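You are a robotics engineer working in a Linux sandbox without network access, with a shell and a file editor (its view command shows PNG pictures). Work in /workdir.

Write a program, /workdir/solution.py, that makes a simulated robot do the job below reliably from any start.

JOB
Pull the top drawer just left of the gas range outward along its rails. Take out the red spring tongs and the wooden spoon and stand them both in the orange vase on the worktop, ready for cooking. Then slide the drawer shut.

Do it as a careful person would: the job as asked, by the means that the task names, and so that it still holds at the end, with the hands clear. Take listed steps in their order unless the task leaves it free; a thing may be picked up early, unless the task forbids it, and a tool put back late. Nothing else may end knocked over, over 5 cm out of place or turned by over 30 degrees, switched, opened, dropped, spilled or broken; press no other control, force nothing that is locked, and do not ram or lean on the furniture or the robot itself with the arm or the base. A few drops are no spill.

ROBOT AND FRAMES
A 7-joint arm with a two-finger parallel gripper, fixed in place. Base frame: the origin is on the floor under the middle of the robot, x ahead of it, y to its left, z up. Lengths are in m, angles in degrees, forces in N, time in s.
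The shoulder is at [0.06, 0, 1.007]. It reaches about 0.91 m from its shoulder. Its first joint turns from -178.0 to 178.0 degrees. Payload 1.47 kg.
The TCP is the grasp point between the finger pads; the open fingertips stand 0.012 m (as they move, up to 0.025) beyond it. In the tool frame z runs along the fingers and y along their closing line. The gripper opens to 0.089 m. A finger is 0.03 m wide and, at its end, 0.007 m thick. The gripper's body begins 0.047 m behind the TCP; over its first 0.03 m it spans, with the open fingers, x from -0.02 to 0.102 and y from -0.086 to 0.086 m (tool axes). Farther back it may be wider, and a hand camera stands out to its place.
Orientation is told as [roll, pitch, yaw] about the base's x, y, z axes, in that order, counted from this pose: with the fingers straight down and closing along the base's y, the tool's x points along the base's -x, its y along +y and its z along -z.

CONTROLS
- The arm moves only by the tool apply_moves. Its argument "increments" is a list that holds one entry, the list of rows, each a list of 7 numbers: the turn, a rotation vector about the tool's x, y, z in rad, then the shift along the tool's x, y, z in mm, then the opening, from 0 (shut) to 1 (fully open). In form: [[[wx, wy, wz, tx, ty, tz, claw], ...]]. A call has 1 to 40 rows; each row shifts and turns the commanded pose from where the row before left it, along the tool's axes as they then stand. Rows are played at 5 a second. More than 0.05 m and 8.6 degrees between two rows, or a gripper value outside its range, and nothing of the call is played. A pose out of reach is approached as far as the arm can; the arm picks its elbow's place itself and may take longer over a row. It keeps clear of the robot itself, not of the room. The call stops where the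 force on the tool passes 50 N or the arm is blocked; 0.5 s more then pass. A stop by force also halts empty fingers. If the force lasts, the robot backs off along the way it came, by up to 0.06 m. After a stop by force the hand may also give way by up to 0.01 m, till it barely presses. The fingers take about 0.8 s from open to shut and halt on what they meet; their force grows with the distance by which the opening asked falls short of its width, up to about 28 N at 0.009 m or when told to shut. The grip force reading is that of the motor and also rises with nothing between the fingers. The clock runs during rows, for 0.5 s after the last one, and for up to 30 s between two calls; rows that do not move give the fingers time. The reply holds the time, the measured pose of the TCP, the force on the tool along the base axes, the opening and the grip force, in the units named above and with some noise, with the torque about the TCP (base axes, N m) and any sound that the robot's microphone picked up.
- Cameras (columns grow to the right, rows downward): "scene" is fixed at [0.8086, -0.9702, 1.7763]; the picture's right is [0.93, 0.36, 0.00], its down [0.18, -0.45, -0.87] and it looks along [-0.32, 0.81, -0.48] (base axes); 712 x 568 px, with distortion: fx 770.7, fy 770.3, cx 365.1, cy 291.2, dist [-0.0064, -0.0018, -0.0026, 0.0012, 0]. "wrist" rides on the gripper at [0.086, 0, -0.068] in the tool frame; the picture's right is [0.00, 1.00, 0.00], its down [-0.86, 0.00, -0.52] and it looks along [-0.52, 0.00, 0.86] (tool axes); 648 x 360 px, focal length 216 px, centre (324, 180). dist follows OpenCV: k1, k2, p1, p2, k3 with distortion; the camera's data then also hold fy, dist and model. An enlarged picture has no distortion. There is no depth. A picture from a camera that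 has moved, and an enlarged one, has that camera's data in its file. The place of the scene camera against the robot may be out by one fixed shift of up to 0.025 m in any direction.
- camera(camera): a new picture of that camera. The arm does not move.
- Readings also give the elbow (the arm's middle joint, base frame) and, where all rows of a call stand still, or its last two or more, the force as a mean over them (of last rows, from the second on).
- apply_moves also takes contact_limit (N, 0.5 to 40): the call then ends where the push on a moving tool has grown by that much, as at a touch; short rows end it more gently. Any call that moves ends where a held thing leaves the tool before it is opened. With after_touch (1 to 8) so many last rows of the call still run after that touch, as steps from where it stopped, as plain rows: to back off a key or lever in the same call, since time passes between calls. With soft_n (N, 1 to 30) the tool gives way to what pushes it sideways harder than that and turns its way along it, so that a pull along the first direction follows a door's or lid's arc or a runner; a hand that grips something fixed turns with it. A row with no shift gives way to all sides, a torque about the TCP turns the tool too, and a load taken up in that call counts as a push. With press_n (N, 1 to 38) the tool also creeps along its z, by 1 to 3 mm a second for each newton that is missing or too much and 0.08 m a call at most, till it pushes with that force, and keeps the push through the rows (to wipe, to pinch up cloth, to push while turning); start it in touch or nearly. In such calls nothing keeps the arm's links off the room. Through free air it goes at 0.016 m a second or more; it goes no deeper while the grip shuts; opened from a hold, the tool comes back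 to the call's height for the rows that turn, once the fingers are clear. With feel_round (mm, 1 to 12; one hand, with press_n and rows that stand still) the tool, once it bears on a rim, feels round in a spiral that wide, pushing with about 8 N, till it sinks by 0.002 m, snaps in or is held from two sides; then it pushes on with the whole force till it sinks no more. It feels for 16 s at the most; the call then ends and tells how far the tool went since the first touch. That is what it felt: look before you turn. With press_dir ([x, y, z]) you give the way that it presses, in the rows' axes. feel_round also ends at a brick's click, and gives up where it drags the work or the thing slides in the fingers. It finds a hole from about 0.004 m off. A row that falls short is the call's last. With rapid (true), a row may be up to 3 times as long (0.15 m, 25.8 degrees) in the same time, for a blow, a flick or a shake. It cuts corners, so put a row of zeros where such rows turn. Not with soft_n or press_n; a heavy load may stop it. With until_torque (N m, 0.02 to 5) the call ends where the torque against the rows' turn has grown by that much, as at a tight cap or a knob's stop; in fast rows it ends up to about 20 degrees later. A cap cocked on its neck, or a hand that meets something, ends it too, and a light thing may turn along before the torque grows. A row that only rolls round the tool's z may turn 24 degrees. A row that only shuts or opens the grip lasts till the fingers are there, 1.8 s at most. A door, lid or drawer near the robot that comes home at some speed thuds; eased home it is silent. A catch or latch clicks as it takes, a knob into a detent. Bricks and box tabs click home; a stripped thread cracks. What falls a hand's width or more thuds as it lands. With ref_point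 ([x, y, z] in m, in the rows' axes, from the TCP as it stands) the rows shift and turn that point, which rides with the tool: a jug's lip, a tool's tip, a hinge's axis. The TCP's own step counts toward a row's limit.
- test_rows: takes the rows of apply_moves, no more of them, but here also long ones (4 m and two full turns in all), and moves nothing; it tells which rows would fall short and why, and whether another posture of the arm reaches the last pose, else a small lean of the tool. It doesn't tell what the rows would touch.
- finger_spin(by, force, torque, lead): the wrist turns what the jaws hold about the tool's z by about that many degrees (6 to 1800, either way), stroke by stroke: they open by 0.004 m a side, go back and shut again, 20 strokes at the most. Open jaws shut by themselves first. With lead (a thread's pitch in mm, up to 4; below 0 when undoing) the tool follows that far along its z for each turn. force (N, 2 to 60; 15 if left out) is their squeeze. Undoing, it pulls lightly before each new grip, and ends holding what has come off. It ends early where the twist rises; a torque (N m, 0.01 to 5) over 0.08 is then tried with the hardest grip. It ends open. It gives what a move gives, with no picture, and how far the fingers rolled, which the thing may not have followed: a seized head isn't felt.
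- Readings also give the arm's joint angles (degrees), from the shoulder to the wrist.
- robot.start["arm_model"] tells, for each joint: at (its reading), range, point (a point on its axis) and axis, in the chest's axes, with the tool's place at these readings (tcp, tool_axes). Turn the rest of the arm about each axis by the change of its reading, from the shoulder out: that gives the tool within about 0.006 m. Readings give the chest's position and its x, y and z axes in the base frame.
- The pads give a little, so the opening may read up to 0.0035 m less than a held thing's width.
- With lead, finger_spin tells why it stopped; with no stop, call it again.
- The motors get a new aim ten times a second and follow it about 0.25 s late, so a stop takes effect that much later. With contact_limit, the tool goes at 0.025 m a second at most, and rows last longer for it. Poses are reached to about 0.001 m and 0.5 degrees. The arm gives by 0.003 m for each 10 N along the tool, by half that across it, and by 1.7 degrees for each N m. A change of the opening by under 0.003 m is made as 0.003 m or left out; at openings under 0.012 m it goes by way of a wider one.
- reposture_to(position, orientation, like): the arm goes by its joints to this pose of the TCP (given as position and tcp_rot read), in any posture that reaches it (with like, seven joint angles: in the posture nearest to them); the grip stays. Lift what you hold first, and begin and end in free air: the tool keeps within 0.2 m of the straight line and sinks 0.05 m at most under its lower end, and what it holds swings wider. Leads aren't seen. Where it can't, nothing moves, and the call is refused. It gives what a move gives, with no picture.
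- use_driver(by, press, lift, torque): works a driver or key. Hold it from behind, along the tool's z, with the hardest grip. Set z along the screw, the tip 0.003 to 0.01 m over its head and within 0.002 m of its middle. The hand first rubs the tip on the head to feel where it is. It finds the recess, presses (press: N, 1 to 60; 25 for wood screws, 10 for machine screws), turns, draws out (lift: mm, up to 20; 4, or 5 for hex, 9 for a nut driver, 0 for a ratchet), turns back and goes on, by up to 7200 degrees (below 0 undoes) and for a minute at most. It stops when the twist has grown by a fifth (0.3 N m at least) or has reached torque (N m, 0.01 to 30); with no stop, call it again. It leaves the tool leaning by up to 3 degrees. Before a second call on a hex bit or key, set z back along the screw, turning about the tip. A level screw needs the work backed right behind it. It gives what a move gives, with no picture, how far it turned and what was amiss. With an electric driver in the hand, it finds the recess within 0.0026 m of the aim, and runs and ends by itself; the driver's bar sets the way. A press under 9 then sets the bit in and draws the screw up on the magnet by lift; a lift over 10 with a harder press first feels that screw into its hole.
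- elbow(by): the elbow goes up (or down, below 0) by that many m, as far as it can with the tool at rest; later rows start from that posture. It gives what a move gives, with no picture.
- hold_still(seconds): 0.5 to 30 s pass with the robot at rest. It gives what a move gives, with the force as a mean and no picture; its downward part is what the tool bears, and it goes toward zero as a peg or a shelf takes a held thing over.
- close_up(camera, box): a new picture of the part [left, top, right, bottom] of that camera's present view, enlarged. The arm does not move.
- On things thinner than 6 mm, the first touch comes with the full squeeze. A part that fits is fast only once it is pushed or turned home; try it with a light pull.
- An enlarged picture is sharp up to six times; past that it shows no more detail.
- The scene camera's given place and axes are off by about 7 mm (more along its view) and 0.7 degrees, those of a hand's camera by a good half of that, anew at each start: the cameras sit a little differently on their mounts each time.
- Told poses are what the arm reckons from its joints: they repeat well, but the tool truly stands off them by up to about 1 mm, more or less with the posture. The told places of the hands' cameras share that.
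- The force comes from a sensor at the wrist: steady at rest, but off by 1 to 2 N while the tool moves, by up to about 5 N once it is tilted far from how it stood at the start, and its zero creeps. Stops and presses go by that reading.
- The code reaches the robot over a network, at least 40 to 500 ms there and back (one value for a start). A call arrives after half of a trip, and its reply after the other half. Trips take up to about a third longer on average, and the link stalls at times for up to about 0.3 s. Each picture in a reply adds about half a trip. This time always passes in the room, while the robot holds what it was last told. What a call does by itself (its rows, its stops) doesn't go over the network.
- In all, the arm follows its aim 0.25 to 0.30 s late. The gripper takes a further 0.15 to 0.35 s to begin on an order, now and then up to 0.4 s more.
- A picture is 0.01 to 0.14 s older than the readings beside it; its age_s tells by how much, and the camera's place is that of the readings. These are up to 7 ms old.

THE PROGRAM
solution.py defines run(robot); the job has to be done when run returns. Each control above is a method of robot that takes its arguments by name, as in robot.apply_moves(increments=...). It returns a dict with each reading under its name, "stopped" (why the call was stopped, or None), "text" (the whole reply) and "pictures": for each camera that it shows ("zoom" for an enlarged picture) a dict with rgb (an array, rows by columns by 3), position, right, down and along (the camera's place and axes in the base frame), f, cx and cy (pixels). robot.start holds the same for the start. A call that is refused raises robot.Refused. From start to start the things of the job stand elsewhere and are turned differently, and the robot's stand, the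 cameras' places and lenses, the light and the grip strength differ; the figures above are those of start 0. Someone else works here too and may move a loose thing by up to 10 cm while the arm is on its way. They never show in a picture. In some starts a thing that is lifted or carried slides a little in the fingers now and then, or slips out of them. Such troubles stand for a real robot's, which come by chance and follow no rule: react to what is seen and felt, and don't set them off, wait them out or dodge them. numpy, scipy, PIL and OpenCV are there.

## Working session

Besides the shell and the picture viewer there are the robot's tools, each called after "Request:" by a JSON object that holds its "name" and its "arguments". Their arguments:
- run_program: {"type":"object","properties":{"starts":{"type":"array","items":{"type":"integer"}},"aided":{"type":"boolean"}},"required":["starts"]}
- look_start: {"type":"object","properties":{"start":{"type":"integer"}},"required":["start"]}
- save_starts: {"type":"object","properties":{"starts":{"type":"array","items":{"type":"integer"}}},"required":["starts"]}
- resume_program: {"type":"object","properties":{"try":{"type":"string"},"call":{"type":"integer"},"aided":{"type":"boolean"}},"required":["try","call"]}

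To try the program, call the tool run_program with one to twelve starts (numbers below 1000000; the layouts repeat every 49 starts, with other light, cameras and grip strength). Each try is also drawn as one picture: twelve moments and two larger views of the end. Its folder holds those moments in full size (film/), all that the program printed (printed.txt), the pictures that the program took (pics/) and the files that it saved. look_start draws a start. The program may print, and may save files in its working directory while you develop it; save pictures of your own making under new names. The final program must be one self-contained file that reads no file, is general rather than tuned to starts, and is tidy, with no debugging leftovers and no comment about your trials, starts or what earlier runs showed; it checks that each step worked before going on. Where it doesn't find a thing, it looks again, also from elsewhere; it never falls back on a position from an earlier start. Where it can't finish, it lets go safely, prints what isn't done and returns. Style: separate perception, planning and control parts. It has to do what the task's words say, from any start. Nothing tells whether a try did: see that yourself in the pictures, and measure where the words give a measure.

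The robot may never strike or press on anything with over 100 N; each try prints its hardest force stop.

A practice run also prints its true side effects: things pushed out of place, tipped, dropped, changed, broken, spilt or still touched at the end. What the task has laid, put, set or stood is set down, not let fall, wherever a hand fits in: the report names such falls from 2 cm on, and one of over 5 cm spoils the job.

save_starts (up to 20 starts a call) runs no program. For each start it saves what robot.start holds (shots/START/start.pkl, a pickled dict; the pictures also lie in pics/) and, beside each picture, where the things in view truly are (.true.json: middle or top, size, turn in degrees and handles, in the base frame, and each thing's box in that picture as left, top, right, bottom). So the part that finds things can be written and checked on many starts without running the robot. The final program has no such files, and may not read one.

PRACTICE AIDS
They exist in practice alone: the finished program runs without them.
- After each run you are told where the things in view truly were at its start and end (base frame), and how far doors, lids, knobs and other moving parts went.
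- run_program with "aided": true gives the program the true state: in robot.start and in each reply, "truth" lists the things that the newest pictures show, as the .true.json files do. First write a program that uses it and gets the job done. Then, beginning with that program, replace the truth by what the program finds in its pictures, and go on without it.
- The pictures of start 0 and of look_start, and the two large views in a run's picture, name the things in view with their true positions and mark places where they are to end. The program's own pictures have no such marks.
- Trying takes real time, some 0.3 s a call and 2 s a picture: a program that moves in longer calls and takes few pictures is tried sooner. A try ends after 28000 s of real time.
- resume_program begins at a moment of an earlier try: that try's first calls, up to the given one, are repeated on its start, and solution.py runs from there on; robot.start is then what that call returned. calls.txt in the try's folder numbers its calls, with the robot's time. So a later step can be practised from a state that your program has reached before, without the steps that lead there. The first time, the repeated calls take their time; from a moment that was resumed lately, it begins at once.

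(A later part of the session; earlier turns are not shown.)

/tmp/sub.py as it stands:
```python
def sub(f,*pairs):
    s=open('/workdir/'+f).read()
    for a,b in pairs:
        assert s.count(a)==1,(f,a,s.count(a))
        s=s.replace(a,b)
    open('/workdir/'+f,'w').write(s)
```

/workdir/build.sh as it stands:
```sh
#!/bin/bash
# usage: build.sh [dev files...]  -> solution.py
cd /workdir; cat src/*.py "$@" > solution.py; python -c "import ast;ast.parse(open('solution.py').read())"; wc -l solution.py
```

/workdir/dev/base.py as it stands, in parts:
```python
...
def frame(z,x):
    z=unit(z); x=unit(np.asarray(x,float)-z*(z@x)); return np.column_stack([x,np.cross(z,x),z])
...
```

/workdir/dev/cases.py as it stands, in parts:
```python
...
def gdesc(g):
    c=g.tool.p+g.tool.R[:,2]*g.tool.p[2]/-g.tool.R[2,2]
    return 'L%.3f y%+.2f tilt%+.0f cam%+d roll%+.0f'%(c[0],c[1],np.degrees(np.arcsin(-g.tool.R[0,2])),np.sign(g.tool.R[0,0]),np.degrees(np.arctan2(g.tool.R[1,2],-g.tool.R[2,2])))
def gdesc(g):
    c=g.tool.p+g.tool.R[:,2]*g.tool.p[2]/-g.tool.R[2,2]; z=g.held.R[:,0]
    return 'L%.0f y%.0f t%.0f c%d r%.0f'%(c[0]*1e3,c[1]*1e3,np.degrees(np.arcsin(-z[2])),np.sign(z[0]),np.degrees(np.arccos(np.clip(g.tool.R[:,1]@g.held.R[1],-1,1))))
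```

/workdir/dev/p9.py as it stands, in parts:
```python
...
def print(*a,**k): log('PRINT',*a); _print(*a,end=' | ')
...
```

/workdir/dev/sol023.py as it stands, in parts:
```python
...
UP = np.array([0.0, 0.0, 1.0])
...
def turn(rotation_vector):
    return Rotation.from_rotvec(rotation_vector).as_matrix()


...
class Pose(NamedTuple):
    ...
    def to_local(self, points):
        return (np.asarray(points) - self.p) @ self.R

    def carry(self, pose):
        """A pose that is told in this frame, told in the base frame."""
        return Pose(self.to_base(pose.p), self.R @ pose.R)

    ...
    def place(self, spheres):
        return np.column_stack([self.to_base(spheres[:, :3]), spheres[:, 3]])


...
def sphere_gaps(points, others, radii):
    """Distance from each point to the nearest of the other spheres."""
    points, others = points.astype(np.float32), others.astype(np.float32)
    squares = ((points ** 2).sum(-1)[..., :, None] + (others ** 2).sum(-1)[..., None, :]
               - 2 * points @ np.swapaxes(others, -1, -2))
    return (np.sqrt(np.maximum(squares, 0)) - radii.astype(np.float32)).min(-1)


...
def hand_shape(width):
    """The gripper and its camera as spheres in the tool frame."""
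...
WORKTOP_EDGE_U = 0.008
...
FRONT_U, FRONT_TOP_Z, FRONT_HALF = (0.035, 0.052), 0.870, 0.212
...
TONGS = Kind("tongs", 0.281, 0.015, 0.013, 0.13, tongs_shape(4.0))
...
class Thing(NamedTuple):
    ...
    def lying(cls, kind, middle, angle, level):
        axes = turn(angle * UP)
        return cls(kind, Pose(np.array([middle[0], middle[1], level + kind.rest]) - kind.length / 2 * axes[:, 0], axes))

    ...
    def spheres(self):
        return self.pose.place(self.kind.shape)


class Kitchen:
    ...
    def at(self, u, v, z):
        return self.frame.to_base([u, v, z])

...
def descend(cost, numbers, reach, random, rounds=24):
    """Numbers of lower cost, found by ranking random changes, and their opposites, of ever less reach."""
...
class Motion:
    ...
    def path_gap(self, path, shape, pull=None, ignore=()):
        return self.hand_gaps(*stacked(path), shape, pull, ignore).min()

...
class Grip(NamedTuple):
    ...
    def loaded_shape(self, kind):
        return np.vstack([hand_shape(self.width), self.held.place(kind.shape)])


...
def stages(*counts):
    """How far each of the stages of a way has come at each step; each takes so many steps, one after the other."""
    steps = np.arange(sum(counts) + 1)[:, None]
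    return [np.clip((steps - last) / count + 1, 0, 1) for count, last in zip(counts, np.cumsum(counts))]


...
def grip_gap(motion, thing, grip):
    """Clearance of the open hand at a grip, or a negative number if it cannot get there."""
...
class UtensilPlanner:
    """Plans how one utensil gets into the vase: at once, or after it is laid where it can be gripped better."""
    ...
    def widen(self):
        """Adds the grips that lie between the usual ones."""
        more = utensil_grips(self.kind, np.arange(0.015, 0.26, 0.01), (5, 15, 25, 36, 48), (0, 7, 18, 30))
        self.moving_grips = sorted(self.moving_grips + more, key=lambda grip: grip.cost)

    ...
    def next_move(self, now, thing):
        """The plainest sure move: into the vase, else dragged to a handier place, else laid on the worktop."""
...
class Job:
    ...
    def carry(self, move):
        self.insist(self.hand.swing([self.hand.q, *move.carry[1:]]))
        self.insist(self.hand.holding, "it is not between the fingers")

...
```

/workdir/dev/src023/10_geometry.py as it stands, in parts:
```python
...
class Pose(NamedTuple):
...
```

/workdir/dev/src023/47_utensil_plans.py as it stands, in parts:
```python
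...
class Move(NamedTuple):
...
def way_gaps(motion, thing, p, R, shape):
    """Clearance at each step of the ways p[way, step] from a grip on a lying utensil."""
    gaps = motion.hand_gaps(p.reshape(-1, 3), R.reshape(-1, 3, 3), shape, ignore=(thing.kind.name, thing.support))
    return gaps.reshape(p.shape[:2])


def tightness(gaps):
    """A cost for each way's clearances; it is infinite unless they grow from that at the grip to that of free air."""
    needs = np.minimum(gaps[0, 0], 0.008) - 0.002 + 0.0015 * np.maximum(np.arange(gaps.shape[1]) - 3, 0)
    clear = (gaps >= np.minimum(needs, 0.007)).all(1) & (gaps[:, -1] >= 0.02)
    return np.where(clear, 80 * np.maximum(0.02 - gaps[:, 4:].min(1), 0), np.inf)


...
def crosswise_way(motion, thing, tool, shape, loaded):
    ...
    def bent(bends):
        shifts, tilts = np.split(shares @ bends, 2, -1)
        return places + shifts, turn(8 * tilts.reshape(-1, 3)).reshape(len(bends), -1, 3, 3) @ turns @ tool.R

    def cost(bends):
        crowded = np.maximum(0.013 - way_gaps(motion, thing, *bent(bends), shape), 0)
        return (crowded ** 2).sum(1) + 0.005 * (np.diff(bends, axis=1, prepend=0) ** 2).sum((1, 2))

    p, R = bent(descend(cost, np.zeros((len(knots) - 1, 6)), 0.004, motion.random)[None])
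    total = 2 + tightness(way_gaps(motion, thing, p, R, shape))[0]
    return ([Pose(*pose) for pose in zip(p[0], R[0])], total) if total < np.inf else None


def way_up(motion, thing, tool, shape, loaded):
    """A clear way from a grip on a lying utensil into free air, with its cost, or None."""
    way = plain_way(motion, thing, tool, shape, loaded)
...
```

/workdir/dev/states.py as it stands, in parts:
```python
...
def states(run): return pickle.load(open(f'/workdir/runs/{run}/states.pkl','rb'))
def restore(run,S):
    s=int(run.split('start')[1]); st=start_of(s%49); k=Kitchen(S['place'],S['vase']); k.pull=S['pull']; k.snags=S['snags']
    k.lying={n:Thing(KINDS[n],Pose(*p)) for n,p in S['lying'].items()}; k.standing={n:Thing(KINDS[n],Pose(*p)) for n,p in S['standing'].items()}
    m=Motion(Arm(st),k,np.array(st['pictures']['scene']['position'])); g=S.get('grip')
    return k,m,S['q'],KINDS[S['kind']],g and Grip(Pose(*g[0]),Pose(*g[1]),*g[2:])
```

```bash
cd /workdir; cat /tmp/h.py; cat dev/states.py; cat src/40_motion.py; grep -n "def descend" -A22 src/10_geometry.py
```

```text
exec(open('/workdir/dev/clean.py').read())
run='021_start142'; S=states(run); k,m,q,kind,_=restore(run,S[0]); PULL=float(sys.argv[1]); d=PULL-k.pull; k.pull=PULL
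k.lying={n:Thing(t.kind,t.pose.shifted(-d*k.u)) for n,t in k.lying.items()}
for kind in (TONGS,SPOON):
    P=UtensilPlanner(m,kind); th=k.lying[kind.name]
    for _ in range(5):
        t0=time.time(); mv=P.next_move(q,th)
        if not mv: print('(wide) %.0fs'%(time.time()-t0)); P.widen(); mv=P.next_move(q,th)
        if not mv: print("NONE"); break
        fine=subdivide(mv.pick.way_out,.004,1.5); ig=(kind.name,th.support)
        print(kind.name,'%.0fs'%(time.time()-t0),('stand' if not mv.laid else 'lay' if mv.carry else 'drag'),gdesc(mv.grip),'%.1f/%.1f'%(mv.pick.cost,mv.put.cost),'steps',len(mv.pick.way_in),len(mv.pick.way_out),'fine gap in %.0f out %.0f'%(1e3*m.path_gap(subdivide(mv.pick.way_in,.004,1.5),hand_shape(mv.grip.opening),ignore=ig),1e3*m.path_gap(fine[4:],mv.grip.loaded_shape(kind),ignore=ig)),flush=True); q=mv.put.last
        if not mv.laid: k.standing[kind.name]=Thing(kind,mv.put.way_in[-1].carry(mv.grip.held)); break
        th=mv.laid; k.lying[kind.name]=th; print('   ->',np.round(k.frame.to_local(th.ends),3).tolist())
    del k.lying[kind.name]
exec(open('/workdir/dev/cases.py').read())
KINDS={k.name:k for k in (TONGS,SPOON,TURNER)}
def states(run): return pickle.load(open(f'/workdir/runs/{run}/states.pkl','rb'))
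def restore(run,S):
    s=int(run.split('start')[1]); st=start_of(s%49); k=Kitchen(S['place'],S['vase']); k.pull=S['pull']; k.snags=S['snags']
    k.lying={n:Thing(KINDS[n],Pose(*p)) for n,p in S['lying'].items()}; k.standing={n:Thing(KINDS[n],Pose(*p)) for n,p in S['standing'].items()}
    m=Motion(Arm(st),k,np.array(st['pictures']['scene']['position'])); g=S.get('grip')
    return k,m,S['q'],KINDS[S['kind']],g and Grip(Pose(*g[0]),Pose(*g[1]),*g[2:])
# ======================================================================
# Planning: clear postures and ways
# ======================================================================

ARM_CLEARANCE = 0.012
JOINT_MARGIN = np.radians(7)


def descend(cost, numbers, reach, random, rounds=24):
    """Numbers of lower cost, found by ranking random changes, and their opposites, of ever less reach."""
    for share in np.linspace(1, 0.2, rounds):
        changes = share * reach * random.normal(size=(20, *numbers.shape))
        ranks = np.argsort(np.argsort(cost(np.concatenate([numbers + changes, numbers - changes]))))
        numbers = numbers - np.tensordot(ranks[:20] - ranks[20:], changes, 1) / 160
    return numbers


class Visit(NamedTuple):
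    """The tool's way from free air to a place and away again, with the arm's postures along both."""
    postures: np.ndarray
    way_in: list
    way_out: list
    cost: float

    @property
    def first(self):
        return self.postures[0]

    @property
    def last(self):
        return self.postures[-1]


class Motion:
    """Finds postures and ways that keep the arm, the hand and its load clear of everything."""

    def __init__(self, arm, kitchen, scene_camera):
        self.arm, self.kitchen, self.scene_camera = arm, kitchen, scene_camera
        self.random = np.random.default_rng(0)

    def hand_gaps(self, p, R, shape, pull=None, ignore=()):
        """Clearance of a shape that rides with the tool, for each of the tool's poses."""
        points = shape[:, :3] @ R.transpose(0, 2, 1) + p[:, None]
        return (self.kitchen.gaps(points, pull, ignore) - shape[:, 3]).min(1)

    def path_gap(self, path, shape, pull=None, ignore=()):
        return self.hand_gaps(*stacked(path), shape, pull, ignore).min()

    def arm_gaps(self, q, shape, pull=None):
        """Clearance of the links from the room, and of the links and the hand from the robot itself."""
        arm = self.arm
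        centres, p, R = arm.shape_at(q)
        link, radii = arm.link_of, arm.radii
        hand = shape[:, :3] @ R.transpose(0, 2, 1) + p[:, None]
        moving = link >= 2
        room = (self.kitchen.gaps(centres[:, moving], pull) - radii[moving]).min(1)
        points = np.concatenate([centres[:, moving], hand], 1)
        sizes = np.concatenate([radii[moving], shape[:, 3]])
        stand = np.minimum(box_gaps(points, STAND_BOXES), sphere_gaps(points, MAST[:, :3], MAST[:, 3]))
        gaps = [room, (stand - sizes).min(1)]
        for outer, inner in ((link >= 3, link == 0), (link >= 5, link <= 2)):
            gaps.append((sphere_gaps(centres[:, outer], centres[:, inner], radii[inner]) - radii[outer]).min(1))
        gaps.append((sphere_gaps(hand, centres[:, link <= 4], radii[link <= 4]) - shape[:, 3]).min(1))
        gaps.append((sphere_gaps(hand, centres[:, link == 5], radii[link == 5]) - shape[:, 3]).min(1) + 0.02)
        return np.min(gaps, 0)

    def postures(self, p, R, count):
        """Several postures for each of the poses, with the index of the pose that each one reaches."""
        index = np.repeat(np.arange(len(p)), count)
        wrist = p - 0.25 * R[:, :, 2] - self.arm.shoulder
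        seeds = self.random.uniform(-1, 1, (len(index), 7)) * [1.5, 0.8, 1.5, 0.5, 2.6, 1.2, 2.4]
        seeds += [0, 0, 0, 1.9, 0, 0.7, 0]
        seeds[:, 0] += np.arctan2(wrist[:, 1], wrist[:, 0])[index]
        seeds = np.clip(seeds, *self.arm.limits.T)
        q, arrived = self.arm.solve(p[index], R[index], seeds, 25, JOINT_MARGIN * 1.5)
        return q[arrived], index[arrived]

    def follow(self, q, p, R, shape, pull=None, margin=JOINT_MARGIN):
        """Postures along tool paths, and each step's clearance (negative where the arm cannot follow)."""
        postures, kept = self.arm.track(p, R, q)
        kept = np.logical_and.accumulate(kept & (self.arm.margin(postures) > margin), 1)
        gaps = np.full(kept.shape, -1.0)
        if kept.any():
            pulls = None if pull is None else np.broadcast_to(pull, kept.shape)[kept]
            gaps[kept] = self.arm_gaps(postures[kept], shape, pulls)
        return postures, gaps

    def can_follow(self, q, path, shape):
        """Whether the arm, from the posture that it truly has, can take the tool along the path."""
        p, R = stacked([subdivide([self.arm.pose_at(q), *path])])
        return self.follow(q[None], p, R, shape, margin=JOINT_MARGIN / 4)[1].min() > ARM_CLEARANCE / 3

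    def hidden_share(self, q, shape, points):
        """For each posture, how many of the points the robot hides from the scene camera."""
        centres, p, R = self.arm.shape_at(q)
        centres = np.concatenate([centres, shape[:, :3] @ R.transpose(0, 2, 1) + p[:, None]], 1) - self.scene_camera
        radii, rays = np.concatenate([self.arm.radii, shape[:, 3]]), points - self.scene_camera
        along = centres @ unit(rays).T
        blocked = (centres ** 2).sum(-1, keepdims=True) - along ** 2 < radii[:, None] ** 2
        return (blocked & (along < np.linalg.norm(rays, axis=1))).any(1).mean(-1)

    def options(self, paths, shape, pull=None, count=16):
        """Ways for the arm to follow tool paths of equal length: path index, postures and clearances."""
        p, R = stacked(paths)
        q, index = self.postures(p[:, 0], R[:, 0], count)
        if len(q) == 0:
            return index, np.zeros((0, p.shape[1], 7)), np.zeros((0, p.shape[1]))
        pulls = None if pull is None else np.broadcast_to(pull, p.shape[:2])[index]
        return (index, *self.follow(q, p[index], R[index], shape, pulls))

    def strain(self, postures, gaps):
        """A cost for tight clearances, joints near their limits and fast swings along a path."""
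        swing = np.abs(np.diff(postures, axis=1, prepend=postures[:, :1])).max((1, 2))
        return (40 * np.maximum(0.045 - gaps.min(1), 0)
                + 3 * np.maximum(0.45 - self.arm.margin(postures).min(1), 0)
                + 4 * np.maximum(swing - 0.2, 0)
                + 0.5 * np.maximum(np.abs(postures[..., 1]).max(1) - 1.0, 0))

    def visits(self, ways_in, ways_out, shape_in, shape_out, costs, count):
        """The cheapest ways for the arm to come in along a path and leave along its partner."""
        index, postures, gaps = self.options(ways_in, shape_in, count=count)
        good = gaps.min(1, initial=1) > ARM_CLEARANCE
        if not good.any():
            return []
        index, postures, gaps = index[good], postures[good], gaps[good]
        p, R = stacked(ways_out)
        leaving, leaving_gaps = self.follow(postures[:, -1], p[index], R[index], shape_out)
        postures = np.concatenate([postures, leaving], 1)
        total = np.asarray(costs)[index] + self.strain(postures, np.concatenate([gaps, leaving_gaps], 1))
        return [Visit(postures[k], ways_in[index[k]], ways_out[index[k]], total[k])
                for k in np.argsort(total) if leaving_gaps[k].min() > ARM_CLEARANCE]

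    def free(self, q, shape, clearance):
        """Whether each posture is clear enough to pass through."""
        p, R = self.arm.tool_at(q)
        return (self.hand_gaps(p, R, shape) > clearance) & (self.arm_gaps(q, shape) > ARM_CLEARANCE)

    def route(self, start, goal, shape, clearance=0.02):
        """Corner postures of a clear way through the joints, or None."""
        ends = np.array([start, goal])
        end_gaps = self.hand_gaps(*self.arm.tool_at(ends), shape)
        end_arm_gaps = self.arm_gaps(ends, shape)

        def clear(first, second):
            q = np.linspace(first, second, int(np.abs(second - first).max() / 0.04) + 2)
            slack = 0.04 * np.abs(q[:, None] - ends).max(2) - 0.002
            hand_needs = np.minimum(clearance, (end_gaps + slack).min(1))
            arm_needs = np.minimum(ARM_CLEARANCE + 0.008, (end_arm_gaps + slack).min(1))
            for part in (slice(2, None, 5), slice(None)):
                if len(q[part]) and not (
                        (self.hand_gaps(*self.arm.tool_at(q[part]), shape) > hand_needs[part]).all()
                        and (self.arm_gaps(q[part], shape) > arm_needs[part]).all()):
                    return False
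            return True

        if clear(start, goal):
            return [start, goal]
        corners = self._grow_trees(start, goal, shape, clearance, clear)
        if corners is None:
            return None
        for _ in range(25):
            i, j = sorted(self.random.choice(len(corners) - 1, 2, replace=len(corners) < 3))
            first = corners[i] + self.random.random() * (corners[i + 1] - corners[i])
            second = corners[j] + self.random.random() * (corners[j + 1] - corners[j])
            if i < j and clear(first, second):
                corners = corners[:i + 1] + [first, second] + corners[j + 1:]
        way = [0]
        while way[-1] < len(corners) - 1:
            way.append(next(j for j in range(len(corners) - 1, way[-1], -1)
                            if j == way[-1] + 1 or clear(corners[way[-1]], corners[j])))
        return [corners[i] for i in way]

    def _grow_trees(self, start, goal, shape, clearance, clear):
        """Joins two postures by growing a tree of clear moves from each."""
        low, high = (self.arm.limits + [JOINT_MARGIN, -JOINT_MARGIN]).T
        shares = self.random.random((900, 1))
        spread = np.linspace(0.25, 1.2, 900)[:, None]
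        samples = np.clip(start + shares * (goal - start) + spread * self.random.normal(size=(900, 7)), low, high)
        samples = samples[self.free(samples, shape, clearance) & (self.arm.tool_at(samples)[0][:, 2] > 0.8)]
        trees = [[[start]], [[goal]]]
        for number, sample in enumerate(samples[:250]):
            side = number % 2
            branch = min(trees[side], key=lambda way: np.linalg.norm(way[-1] - sample))
            reach = sample - branch[-1]
            node = branch[-1] + reach * min(1, 0.8 / np.abs(reach).max())
            if not clear(branch[-1], node):
                continue
            trees[side].append(branch + [node])
            other = min(trees[1 - side], key=lambda way: np.linalg.norm(way[-1] - node))
            if clear(node, other[-1]):
                way = branch + [node] + other[::-1]
                return way[::-1] if side else way
        return None
```

```bash
cd /workdir; cat src/20_models.py
```

```text
# ======================================================================
# Models of the robot and the kitchen
# ======================================================================

FULL_OPENING = 0.089
WRIST_REACH = 0.645
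CAMERA_PLACE = np.array([0.086, 0.0, -0.068])
WRIST_AXES = np.array([[0.0, -0.856, -0.517], [1.0, 0.0, 0.0], [0.0, -0.517, 0.856]])
WRIST_FOCAL, WRIST_SIZE = 216.0, (648, 360)

# Shapes of the links, from the shoulder, with all joints at zero.
LINK_SHAPES = [
    beads((0, 0, -0.23), (0, 0, -0.11), 0.058),
    beads((0, 0, -0.06), (0, 0, 0), 0.058),
    np.vstack([beads((0, 0.07, 0), (0, 0.07, 0.12), 0.055), beads((0, 0.02, 0.14), (0, 0, 0.17), 0.055)]),
    beads((0.01, 0.01, 0.22), (0.052, 0.02, 0.293), 0.057),
    np.vstack([beads((0.052, -0.06, 0.293), (-0.025, -0.05, 0.37), 0.053),
               beads((-0.025, -0.02, 0.40), (-0.025, 0, 0.46), 0.050)]),
    np.vstack([beads((-0.025, 0, 0.49), (-0.025, -0.02, 0.53), 0.044),
               beads((-0.025, -0.045, 0.56), (-0.025, -0.055, 0.635), 0.044)]),
    np.vstack([beads((-0.025, 0, 0.635), (-0.06, 0, 0.645), 0.046),
               beads((-0.101, 0, 0.625), (-0.101, 0, 0.71), 0.044)]),
]
STAND_BOXES = [((-0.145, -0.125, 0.69), (0.162, 0.215, 0.742)), ((-0.09, -0.09, 0.0), (0.09, 0.09, 0.70))]
ARM_COLUMN = np.array([0.06, 0.0, 0.066])
MAST = np.vstack([beads((-0.094, 0.17, 0.75), (-0.094, 0.17, 1.48), 0.034),
                  beads((-0.085, 0.115, 1.525), (-0.065, 0.215, 1.525), 0.06)])


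def fingertip_reach(width):
    """How far the fingertips stand beyond the TCP at this opening."""
    return np.sqrt(0.055 ** 2 - (width / 2 - 0.009) ** 2) - 0.0295


@lru_cache(maxsize=None)
def hand_shape(width):
    """The gripper and its camera as spheres in the tool frame."""
    half, tip = width / 2, fingertip_reach(width)
    swing = np.arcsin((half - 0.009) / 0.055) + np.radians(21)
    parts = [beads((0, -0.026, -0.072), (0, 0.026, -0.072), 0.029),
             beads((0, -0.017, -0.10), (0, 0.017, -0.10), 0.038),
             beads((0, -0.008, -0.135), (0, 0.008, -0.135), 0.042),
             beads((-0.041, 0, -0.088), (-0.041, 0, -0.104), 0.023),
             beads((0.045, 0, -0.108), (0.075, 0, -0.086), 0.011, 1.5),
             [[0.091, 0, -0.077, 0.022], [0, -0.052, -0.163, 0.013]]]
    for side in (-1, 1):
        for x in (-0.01, 0.01):
            parts.append(beads((x, side * (half + 0.0035), tip - 0.005),
                               (x, side * (half + 0.007), tip - 0.034), 0.005, 2.0))
        parts.append([[0, side * (half + 0.012), tip - 0.045, 0.012],
                      [0, side * (half + 0.024), tip - 0.060, 0.011],
                      [0, side * (0.035 + 0.0515 * np.sin(swing)), 0.0515 * np.cos(swing) - 0.091, 0.010]])
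    return np.vstack(parts)


OPENING_SWEEP = np.vstack([shape[shape[:, 2] > -0.03]
                           for shape in map(hand_shape, np.linspace(0.012, FULL_OPENING, 7))])


class Arm:
    """Kinematics; every method takes many postures at once, in radians."""

    def __init__(self, start):
        model = start["arm_model"]
        chest = Pose(np.array(start["chest position"]), np.array(start["chest axes"]).T)
        self.limits = np.radians(model["range"])
        self._define(chest.to_base(model["point"]), unit(np.array(model["axis"]) @ chest.R.T),
                     Pose(chest.to_base(model["tcp"]), chest.R @ np.array(model["tool_axes"]).T))
        upright = -np.radians(model["at"])[None]
        points, axes, tcp, frame = self._chain(upright)[:4]
        self._define(points[0], axes[0], Pose(tcp[0], frame[0]))
        self.shoulder = self.points[0]
        self.radii = np.concatenate([shape[:, 3] for shape in LINK_SHAPES])
        self.link_of = np.concatenate([np.full(len(shape), i) for i, shape in enumerate(LINK_SHAPES)])

    def _define(self, points, axes, tool):
        self.points, self.axes, self.tool = points, axes, tool
        self.cross = np.array([np.cross(np.eye(3), axis) for axis in axes])
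        self.cross2 = self.cross @ self.cross

    def _chain(self, q):
        rotation, shift = np.broadcast_to(np.eye(3), (len(q), 3, 3)), np.zeros((len(q), 3))
        points, axes, links = [], [], []
        sines, versines = np.sin(q)[..., None, None], 1 - np.cos(q)[..., None, None]
        for i in range(7):
            links.append((rotation, shift))
            points.append(rotation @ self.points[i] + shift)
            axes.append(rotation @ self.axes[i])
            rotation = rotation @ (np.eye(3) + sines[:, i] * self.cross[i] + versines[:, i] * self.cross2[i])
            shift = points[i] - rotation @ self.points[i]
        return np.stack(points, 1), np.stack(axes, 1), rotation @ self.tool.p + shift, rotation @ self.tool.R, links

    def tool_at(self, q):
        return self._chain(np.atleast_2d(q))[2:4]

    def pose_at(self, q):
        tcp, frame = self.tool_at(q)
        return Pose(tcp[0], frame[0])

    def shape_at(self, q):
        """Centres of the links' spheres, with the tool's position and axes."""
        _, _, tcp, frame, links = self._chain(q)
        centres = [(shape[:, :3] + self.shoulder) @ rotation.transpose(0, 2, 1) + shift[:, None]
                   for shape, (rotation, shift) in zip(LINK_SHAPES, links)]
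        return np.concatenate(centres, 1), tcp, frame

    def may_reach(self, pose):
        """A quick test that rules out poses which would put the wrist too far from the shoulder."""
        wrist, shoulder = self.tool.to_local(self.points[5]), pose.to_local(self.shoulder)
        return np.hypot(np.hypot(*shoulder[:2]) - np.hypot(*wrist[:2]), shoulder[2] - wrist[2]) < WRIST_REACH

    def margin(self, q):
        """Distance to the nearest joint limit."""
        return np.minimum(q - self.limits[:, 0], self.limits[:, 1] - q).min(-1)

    def solve(self, p, R, q, rounds, margin=0.0):
        """Least-motion inverse kinematics from the postures q; also tells which ones arrived."""
        q = np.array(q, float)
        for round_ in range(rounds + 1):
            points, axes, tcp, frame, _ = self._chain(q)
            twist = 0.5 * np.cross(frame, np.broadcast_to(R, frame.shape), axis=1).sum(2)
            facing = np.einsum("...ij,...ij->...", frame, R) > 1
            twist[~facing] = unit(twist[~facing] + 1e-6)
            error = np.concatenate([p - tcp, 0.3 * twist], 1)
            size = np.linalg.norm(error, axis=1)
            if round_ == rounds or size.max() < 2e-4:
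                return q, size < 1.5e-3
            jacobian = np.concatenate([np.cross(axes, tcp[:, None] - points), 0.3 * axes], 2)
            normal = jacobian.transpose(0, 2, 1) @ jacobian + 5e-5 * np.eye(6)
            change = (jacobian @ np.linalg.solve(normal, error[..., None]))[..., 0]
            change *= np.minimum(1, 0.5 / (np.abs(change).max(1, keepdims=True) + 1e-9))
            q = np.clip(q + change, self.limits[:, 0] + margin, self.limits[:, 1] - margin)

    def track(self, p, R, q):
        """The postures that the arm takes along tool paths p[path, step], and where it keeps up."""
        postures, kept = [], []
        for step in range(p.shape[1]):
            reached, arrived = self.solve(p[:, step], R[:, step], q, 3)
            kept.append(arrived & (np.abs(reached - q).max(1) < 0.45))
            postures.append(reached)
            q = reached
        return np.stack(postures, 1), np.stack(kept, 1)


# The kitchen's furniture is told in its own axes: u into the worktop, v to the left and z up,
# from the point on the floor under the middle of the shut drawer's handle.
WORKTOP_Z = 0.914
WORKTOP_EDGE_U = 0.008
WORKTOP_END_V = -0.213
PLINTH_Z = 0.10
BAR_Z, BAR_RADIUS, BAR_HALF = 0.788, 0.006, 0.096
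FRONT_U, FRONT_TOP_Z, FRONT_HALF = (0.035, 0.052), 0.870, 0.212
TRAY_U, TRAY_HALF, TRAY_FLOOR_Z, TRAY_TOP_Z = 0.064, 0.168, 0.732, 0.838
DRAWER_TRAVEL = 0.40

FURNITURE = {
    "cupboards": ((0.030, -0.22, 0.0), (0.70, 0.90, 0.70)),
    "neighbouring drawer": ((0.030, 0.185, 0.0), (0.70, 0.90, 0.89)),
    "worktop": ((0.008, -0.215, 0.880), (0.70, 1.50, 0.914)),
    "door handles": ((-0.010, 0.14, 0.48), (0.04, 0.29, 0.70)),
    "gloves over the edge": ((-0.060, 0.31, 0.77), (0.20, 0.62, 0.945)),
    "side run of cupboards": ((-1.60, 0.80, 0.0), (0.70, 1.50, 0.96)),
    "range": ((-0.020, -1.00, 0.0), (0.70, -0.215, 0.955)),
    "oven handle": ((-0.095, -1.00, 0.72), (0.0, -0.225, 0.82)),
    "burner knobs": ((-0.060, -1.00, 0.82), (0.0, -0.28, 0.91)),
    "back guard": ((0.540, -1.00, 0.9), (0.70, -0.215, 1.22)),
    "wall": ((0.650, -1.00, 0.9), (0.90, 1.50, 2.4)),
    "kettle": ((0.440, 0.40, 0.9), (0.66, 0.70, 1.21)),
    "wall cupboards": ((0.333, -0.22, 1.370), (0.70, 1.50, 2.4)),
    "wall cupboard handles": ((0.295, 0.18, 1.40), (0.34, 0.70, 1.65)),
    "hood": ((0.110, -1.00, 1.455), (0.70, -0.20, 2.4)),
}
DRAWER_PARTS = {
    "bar": [((-BAR_RADIUS, -BAR_HALF, BAR_Z - BAR_RADIUS), (BAR_RADIUS, BAR_HALF, BAR_Z + BAR_RADIUS))],
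    "front": [((FRONT_U[0], -FRONT_HALF, 0.71), (FRONT_U[1], FRONT_HALF, FRONT_TOP_Z))],
    "walls": [((FRONT_U[1], -0.181, 0.72), (TRAY_U, 0.181, TRAY_TOP_Z)),
              ((FRONT_U[1], TRAY_HALF, 0.72), (0.58, 0.181, TRAY_TOP_Z)),
              ((FRONT_U[1], -0.181, 0.72), (0.58, -TRAY_HALF, TRAY_TOP_Z))],
    "floor": [((FRONT_U[1], -0.181, 0.715), (0.58, 0.181, TRAY_FLOOR_Z))],
}

VASE_HEIGHT = 0.171
VASE_TOP_Z = WORKTOP_Z + VASE_HEIGHT
VASE_PROFILE = np.array([(0.0, 0.037), (0.02, 0.050), (0.04, 0.059), (0.06, 0.0625), (0.08, 0.058), (0.10, 0.0485),
                         (0.12, 0.039), (0.138, 0.034), (0.155, 0.037), (0.171, 0.042)])
VASE_NECK_Z, VASE_FLOOR_Z = WORKTOP_Z + 0.138, WORKTOP_Z + 0.005


class Kind(NamedTuple):
    """A utensil, told from its thin end: x runs toward its head and z is up as it lies.

    Its axis lies at the height rest, and passes the vase's neck at the distance prop from its middle.
    """
    name: str
    length: float
    rest: float
    prop: float
    balance: float
    shape: np.ndarray


TONGS_SPLAY = 0.104


def tongs_spread(x):
    """How far each arm of the open tongs stands from their middle."""
    return 0.0047 + TONGS_SPLAY * x


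def tongs_shape(spacing):
    parts = [[[0.008, 0, 0, 0.008], [0.0225, 0, -0.005, 0.010], [0.0225, 0, 0.005, 0.010]]]
    for side, (first, last, half) in product((-1, 1), ((0.04, 0.228, 0.006), (0.238, 0.276, 0.011))):
        parts += [beads((first, side * tongs_spread(first), z), (last, side * tongs_spread(last), z), 0.004, spacing)
                  for z in (-half, half)]
    return np.vstack(parts)


SPOON = Kind("wooden spoon", 0.299, 0.007, 0.023, 0.18, np.vstack(
    [beads((0.006, 0, 0), (0.22, 0, 0), 0.006, 2.0)]
    + [[0.257 + 0.034 * np.cos(angle), 0.016 * np.sin(angle), 0.001, 0.008] for angle in np.arange(12) * np.pi / 6]))
TONGS = Kind("tongs", 0.281, 0.015, 0.013, 0.13, tongs_shape(4.0))
TURNER = Kind("turner", 0.327, 0.010, 0.024, 0.15, np.vstack(
    [beads((0.01, 0, 0), (0.115, 0, 0), 0.010, 1.5), beads((0.125, 0, 0.002), (0.23, 0, 0.002), 0.006, 2.5)]
    + [beads((0.24, y, -0.002), (0.32, y, -0.002), 0.008, 2.5) for y in (-0.03, -0.01, 0.01, 0.03)]))


class Thing(NamedTuple):
    """A utensil at its place; level and support are those of one that lies."""
    kind: Kind
    pose: Pose

    @classmethod
    def lying(cls, kind, middle, angle, level):
        axes = turn(angle * UP)
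        return cls(kind, Pose(np.array([middle[0], middle[1], level + kind.rest]) - kind.length / 2 * axes[:, 0], axes))

    @property
    def level(self):
        return self.ends[:, 2].min() - self.kind.rest

    @property
    def support(self):
        return "worktop" if self.level > TRAY_TOP_Z else "floor"

    @property
    def ends(self):
        return self.pose.to_base([(0, 0, 0), (self.kind.length, 0, 0)])

    @property
    def spheres(self):
        return self.pose.place(self.kind.shape)


class Kitchen:
    """Where the furniture stands, how far the drawer is out and what else is in the way."""

    def __init__(self, place, vase, doubt=0.0):
        self.vase, self.doubt = vase, doubt
        self.pull = 0.0
        self.lying, self.standing = {}, {}
        self.snags = np.zeros((0, 4))
        self.move_to(place)

    def move_to(self, place):
        """Sets the place of the furniture: x, y and angle."""
        self.place, self.angle = np.array(place), place[2]
        self.u, self.v = heading(self.angle), heading(self.angle + np.pi / 2)
        self.frame = Pose(np.array([place[0], place[1], 0.0]), np.column_stack([self.u, self.v, UP]))

    def move_vase(self, vase):
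        """Sets the vase's place and takes along what stands in it."""
        shift, self.vase = vase - self.vase, vase
        self.standing = {name: Thing(thing.kind, thing.pose.shifted(shift)) for name, thing in self.standing.items()}
        self.snags = self.snags + [*shift, 0]

    def at(self, u, v, z):
        return self.frame.to_base([u, v, z])

    def vase_gaps(self, points):
        """Distance to the vase, taken as solid."""
        out = np.linalg.norm(points[..., :2] - self.vase[:2], axis=-1)
        height = points[..., 2] - WORKTOP_Z
        levels = np.linspace(0, VASE_HEIGHT, 10)
        radii = np.interp(levels, *VASE_PROFILE.T)
        gaps = np.hypot(np.maximum(out[..., None] - radii, 0), height[..., None] - levels).min(-1)
        return np.where(height < VASE_HEIGHT, np.minimum(gaps, out - np.interp(height, *VASE_PROFILE.T)), gaps)

    def gaps(self, points, pull=None, ignore=()):
        """Distance from points[posture, sphere] to the nearest thing that is not to be touched."""
        local = self.frame.to_local(points)
        gaps = box_gaps(local, [box for name, box in FURNITURE.items() if name not in ignore])
        local[..., 0] += np.reshape(self.pull if pull is None else pull, (-1, 1))
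        boxes = [box for name, part in DRAWER_PARTS.items() if name not in ignore for box in part]
        gaps = np.minimum(gaps, box_gaps(local, boxes))
        if "vase" not in ignore:
            near = np.linalg.norm(points[..., :2] - self.vase[:2], axis=-1) < 0.17
            gaps[near] = np.minimum(gaps[near], self.vase_gaps(points[near]))
        for name, thing in {**self.lying, **self.standing}.items():
            if name not in ignore:
                spheres = thing.spheres
                near = ((points > spheres[:, :3].min(0) - 0.07) & (points < spheres[:, :3].max(0) + 0.07)).all(-1)
                gaps[near] = np.minimum(gaps[near], sphere_gaps(points[near], spheres[:, :3], spheres[:, 3]))
        return gaps - self.doubt * (gaps < FAR)
```

```bash
cd /workdir; cat > /tmp/h2.py <<'E'
exec(open('/workdir/dev/clean.py').read())
run='023_start191'; S=states(run); k,m,q,kind,_=restore(run,S[0]); print(k.pull)
for n,t in k.lying.items(): print(n,np.round(k.frame.to_local(t.ends),3).tolist())
P=UtensilPlanner(m,TONGS); th=k.lying['tongs']
mv=P.next_move(q,th); print(gdesc(mv.grip))
sh=hand_shape(mv.grip.opening)
for pose in mv.pick.way_in[::-1]:
    pts=pose.place(sh)
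    print(np.round(k.frame.to_local(pose.p),3),'own %.0f floor %.0f rest %.0f'%(1e3*(sphere_gaps(pts[:,:3],th.spheres[:,:3],th.spheres[:,3])-pts[:,3]).min(),1e3*((pts[:,2]-pts[:,3]).min()-th.level),1e3*m.path_gap([pose],sh,ignore=('tongs','floor'))))
E
OMP_NUM_THREADS=1 python3 /tmp/h2.py
```

```text
0.19649910299882412
tongs [[0.2, -0.163, 0.747], [-0.074, -0.1, 0.747]]
wooden spoon [[-0.089, 0.007, 0.739], [0.21, 0.012, 0.739]]
turner [[-0.128, 0.107, 0.742], [0.199, 0.115, 0.742]]
L255 y-31 t-0 c-1 r12
[-0.042 -0.078  0.762] own 5 floor 2 rest 9
[-0.047 -0.078  0.762] own 5 floor 2 rest 12
[-0.053 -0.078  0.763] own 3 floor 3 rest 14
[-0.052 -0.076  0.76 ] own 5 floor -0 rest 13
[-0.052 -0.075  0.758] own 3 floor -3 rest 13
[-0.051 -0.073  0.755] own 1 floor -6 rest 14
[-0.05  -0.072  0.752] own 0 floor -8 rest 16
[-0.054 -0.067  0.754] own -2 floor -7 rest 15
[-0.058 -0.062  0.756] own -4 floor -5 rest 14
[-0.062 -0.058  0.759] own -4 floor -2 rest 14
[-0.066 -0.053  0.761] own -1 floor 0 rest 15
[-0.067 -0.051  0.762] own -4 floor 1 rest 16
[-0.067 -0.048  0.763] own -7 floor 3 rest 15
[-0.067 -0.046  0.765] own -5 floor 5 rest 15
[-0.067 -0.044  0.766] own -0 floor 7 rest 14
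[-0.067 -0.038  0.776] own 6 floor 17 rest 11
[-0.068 -0.033  0.787] own 13 floor 28 rest 9
[-0.069 -0.028  0.798] own 23 floor 39 rest 10
[-0.069 -0.022  0.81 ] own 35 floor 50 rest 12
[-0.072 -0.023  0.813] own 38 floor 54 rest 13
[-0.075 -0.024  0.817] own 41 floor 57 rest 11
[-0.076 -0.027  0.838] own 57 floor 79 rest 13
[-0.077 -0.03   0.86 ] own 75 floor 100 rest 13
[-0.076 -0.029  0.882] own 96 floor 122 rest 12
[-0.074 -0.029  0.904] own 117 floor 144 rest 20
[-0.073 -0.028  0.926] own 139 floor 166 rest 38
[-0.071 -0.028  0.948] own 160 floor 188 rest 58
[-0.069 -0.027  0.97 ] own 182 floor 209 rest 68
[-0.068 -0.027  0.992] own 204 floor 231 rest 78
```

```bash
cd /workdir; cat > /tmp/e.py <<'E'
exec(open('/workdir/dev/sub.py').read())
sub('src/47_utensil_plans.py',
('''def tightness(gaps):''','''def own_gaps(thing, p, R, shape, loaded):
    """Clearance along the ways p[way, step] from what a utensil lies on and, unless it is held, from the utensil."""
    points = shape[:, :3] @ R.swapaxes(-1, -2) + p[..., None, :]
    gaps = points[..., 2] - thing.level
    if not loaded:
        gaps = np.minimum(gaps, sphere_gaps(points, thing.spheres[:, :3], thing.spheres[:, 3]))
    return (gaps - shape[:, 3]).min(-1)


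def tightness(gaps):'''),
('''    def cost(bends):
        crowded = np.maximum(0.013 - way_gaps(motion, thing, *bent(bends), shape), 0)
        return (crowded ** 2).sum(1) + 0.005 * (np.diff(bends, axis=1, prepend=0) ** 2).sum((1, 2))

    p, R = bent(descend(cost, np.zeros((len(knots) - 1, 6)), 0.004, motion.random)[None])
    total = 2 + tightness(way_gaps(motion, thing, p, R, shape))[0]
    return ([Pose(*pose) for pose in zip(p[0], R[0])], total) if total < np.inf else None
''','''    def cost(bends):
        way = bent(bends)
        crowded = np.maximum(0.013 - way_gaps(motion, thing, *way, shape), 0)
        grazing = np.maximum(0.007 - own_gaps(thing, *way, shape, loaded), 0)
        return (crowded ** 2 + 3 * grazing ** 2).sum(1) + 0.005 * (np.diff(bends, axis=1, prepend=0) ** 2).sum((1, 2))

    p, R = bent(descend(cost, np.zeros((len(knots) - 1, 6)), 0.004, motion.random)[None])
    total = 2 + tightness(way_gaps(motion, thing, p, R, shape))[0]
    clear = total < np.inf and own_gaps(thing, p, R, shape, loaded)[0, 2:].min() > 0.003
    return ([Pose(*pose) for pose in zip(p[0], R[0])], total) if clear else None
'''))
E
python3 /tmp/e.py; ./build.sh; grep -n "def sphere_gaps" -A12 src/10_geometry.py; head -20 dev/clean.py; time OMP_NUM_THREADS=1 python3 /tmp/h2.py
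```

```text
2660 solution.py
116:def sphere_gaps(points, others, radii):
117-    """Distance from each point to the nearest of the other spheres."""
118-    points, others = points.astype(np.float32), others.astype(np.float32)
119-    squares = ((points ** 2).sum(-1)[..., :, None] + (others ** 2).sum(-1)[..., None, :]
120-               - 2 * points @ np.swapaxes(others, -1, -2))
121-    return (np.sqrt(np.maximum(squares, 0)) - radii.astype(np.float32)).min(-1)
122-
123-
# views from the saved pictures of a clean (unlogged) run
exec(open('/workdir/dev/states.py').read())
from PIL import Image
def picture(run,name):
    d=json.load(open(f'/workdir/runs/{run}/pics/{name}.json')); d['rgb']=np.array(Image.open(f'/workdir/runs/{run}/pics/{name}.png').convert('RGB')); return d
def names(run,kind): return sorted(f[:-4] for f in os.listdir(f'/workdir/runs/{run}/pics') if f.endswith(kind+'.png'))
def tool_from(p):
    cam=View(p).camera; return cam.carry(Pose(CAMERA_PLACE,Rotation.from_matrix(WRIST_AXES).as_matrix()).inverse())
class Clean:
    def __init__(s,run):
        s.run=run; s.start=int(run.split('start')[1]); s.k=true_kitchen(s.start); good=[]; s.err=np.zeros(4)
        for n in names(run,'wrist')[1:8]:
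            p=picture(run,n); v=View(p,tool_from(p),.0888)
            if hand_camera_error([v])[1]>=20:
                good.append(v); s.err,c=hand_camera_error(good)
                if c>=45: break
        s.off=scene_camera_offset(View(picture(run,names(run,'scene')[-1])),s.k.vase)[0]
        st=start_of(s.start%49); s.m=Motion(Arm(st),s.k,np.array(st['pictures']['scene']['position'])); s.q=np.radians(st['joint angles'])
    def wrist(s,n,w=.0888):
        p=picture(s.run,'%03d_wrist'%n); v=View(p,tool_from(p),w); v.correct(s.err); v.cover_hand(); return v
0.19649910299882412
tongs [[0.2, -0.163, 0.747], [-0.074, -0.1, 0.747]]
wooden spoon [[-0.089, 0.007, 0.739], [0.21, 0.012, 0.739]]
turner [[-0.128, 0.107, 0.742], [0.199, 0.115, 0.742]]Traceback (most recent call last):
  File "/tmp/h2.py", line 5, in <module>
    mv=P.next_move(q,th); print(gdesc(mv.grip))
                                      ^^^^^^^
AttributeError: 'NoneType' object has no attribute 'grip'

real	0m13.040s
user	0m12.338s
sys	0m0.684s
```

```bash
cd /workdir; cat > /tmp/h3.py <<'E'
exec(open('/workdir/dev/clean.py').read())
run='023_start191'; S=states(run); k,m,q,kind,_=restore(run,S[0])
def explore(motion, thing, tool, shape, loaded, rounds, rise, sign=1):
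    kitchen = motion.kitchen
    rising, turning, climbing = stages(2, 18, 8)
    beyond = thing.pose.R[:, 0] * (thing.kind.length / 2 - thing.pose.to_local(tool.p)[0])
    inward = -np.sign(kitchen.frame.to_local(tool.p)[1]) * kitchen.v
    turns = turn(sign*turning * np.arctan2(np.cross(beyond, inward)[2], beyond @ inward) * UP)
    goal = (kitchen.at((FRONT_U[1] - kitchen.pull + WORKTOP_EDGE_U) / 2, 0, tool.p[2])
            - (1.0 if loaded else 0.3) * np.linalg.norm(beyond) * inward)
    places = tool.p + turning * (goal - tool.p) + (rise * rising + 0.03 * turning ** 3 + 0.18 * climbing) * UP
    knots = [0, 2, 6, 10, 14, 18, 22, 28]
    shares = np.array([np.interp(np.arange(len(places)), knots, knot) for knot in np.eye(len(knots))[1:]]).T
    def bent(bends):
        shifts, tilts = np.split(shares @ bends, 2, -1)
        return places + shifts, turn(8 * tilts.reshape(-1, 3)).reshape(len(bends), -1, 3, 3) @ turns @ tool.R
    def cost(bends):
        way = bent(bends)
        crowded = np.maximum(0.011 - way_gaps(motion, thing, *way, shape), 0)
        grazing = np.maximum(0.007 - own_gaps(thing, *way, shape, loaded), 0)
        return (crowded ** 2 + 1.5 * grazing ** 2).sum(1) + 0.005 * (np.diff(bends, axis=1, prepend=0) ** 2).sum((1, 2))
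    p, R = bent(descend(cost, np.zeros((len(knots) - 1, 6)), 0.004, motion.random, rounds)[None])
    return way_gaps(motion, thing, p, R, shape)[0], own_gaps(thing, p, R, shape, loaded)[0]
th=k.lying[sys.argv[1]]; P=UtensilPlanner(m,th.kind)
if len(sys.argv)>2: P.widen()
gs=[g for g in P.standing_grips+P.moving_grips if grip_gap(m,th,g)>.003]
print(len(gs))
for g in gs[:24]:
    tool=th.pose.carry(g.tool); s=''
    for loaded,sh in ((False,hand_shape(g.opening)),(True,g.loaded_shape(th.kind))):
        for rise,sign in ((.016,1),(.028,1))+(() if loaded else ((.028,-1),)):
            a,b=explore(m,th,tool,sh,loaded,30,rise,sign); s+=' %3.0f/%3.0f'%(1e3*a[1:].min(),1e3*b[2:].min())
        s+=' |'
    print(gdesc(g),'gap %.0f'%(1e3*grip_gap(m,th,g)),s,flush=True)
E
(time OMP_NUM_THREADS=1 python3 /tmp/h3.py tongs) > /tmp/o1 2>&1 & (time OMP_NUM_THREADS=1 python3 /tmp/h3.py "wooden spoon" w) > /tmp/o2 2>&1; wait; cat /tmp/o1 /tmp/o2
```

```text
9
L250 y-31 t10 c-1 r0 gap 5    5/ -1   8/ -3   8/  6 |  -2/  2  -2/  3 |
L250 y-31 t-0 c-1 r12 gap 5    8/ -2   9/ -0   9/  6 |   5/  5   2/  5 |
L250 y-31 t10 c-1 r12 gap 4    4/ -4   6/ -0   7/  5 |  -5/  1  -5/ -2 |
L255 y-31 t-0 c-1 r0 gap 4    8/  1   9/  7   8/  7 |   7/  6   7/  7 |
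L255 y-31 t10 c-1 r0 gap 6    6/ -1   3/  5   9/  5 |  -1/  2  -3/  1 |
L255 y-31 t10 c-1 r24 gap 3    7/  5   6/  6   4/  6 |   2/  8   2/  6 |
L255 y-31 t-0 c-1 r12 gap 9    8/ -3   9/  7   9/  5 |   6/  4   4/  6 |
L255 y-31 t10 c-1 r12 gap 4    7/ -2   7/ -1   8/  5 |  -6/ -2  -5/ -0 |
L175 y-23 t42 c1 r24 gap 3    8/  8   9/ 10  10/ 11 |   3/  7   7/ 15 |

real	0m31.819s
user	0m30.490s
sys	0m1.193s
17
L55 y0 t-10 c1 r0 gap 3    6/  7   7/  7   7/  6 |   1/  1  -2/  1 |
L45 y0 t-5 c1 r0 gap 6    8/  8   9/  7   8/  8 |   4/  5   4/  5 |
L35 y0 t-0 c1 r0 gap 11   10/  9  11/  8  10/  9 |   7/  6   5/  7 |
L35 y0 t-5 c1 r0 gap 6    9/  7   9/  7   9/  8 |   4/  4   2/  5 |
L35 y0 t5 c1 r0 gap 6   10/ 10  10/  9  10/  8 |   9/ 11   9/  8 |
L25 y0 t5 c1 r0 gap 12   10/  8  10/ 10  11/  8 |  10/  9   8/ 13 |
L45 y-0 t-5 c1 r7 gap 5    8/  8   9/  8   9/  8 |   2/  4   3/  3 |
L45 y0 t-5 c1 r7 gap 5    9/  7   9/  7   8/  8 |   3/  3   1/  2 |
L35 y-0 t-5 c1 r7 gap 6   10/  8   9/  8   9/  8 |   4/  4   3/  5 |
L35 y0 t-5 c1 r7 gap 6    9/  8  10/  8   6/  6 |   5/  4   5/  3 |
L35 y-0 t5 c1 r7 gap 6   10/  8  10/  8  10/  9 |   9/  9   8/  8 |
L35 y0 t5 c1 r7 gap 5    9/  7  10/  9  10/  9 |   8/ 10   8/ 11 |
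L25 y-0 t5 c1 r7 gap 11   10/  8  10/  7  10/ 10 |   8/  8   9/ 10 |
L25 y0 t5 c1 r7 gap 11   11/  9  10/ 11   9/ 11 |   9/  8  10/ 10 |
L15 y0 t5 c1 r0 gap 7   10/  9  11/  9  10/ 10 |   9/ 11   9/ 12 |
L15 y-0 t5 c1 r7 gap 8   10/  8  10/  9  10/  9 |   9/ 10   9/ 10 |
L15 y0 t5 c1 r7 gap 8   11/  9  11/  8  10/  8 |   9/ 10   9/  9 |

real	0m53.581s
user	0m44.491s
sys	0m8.690s
```

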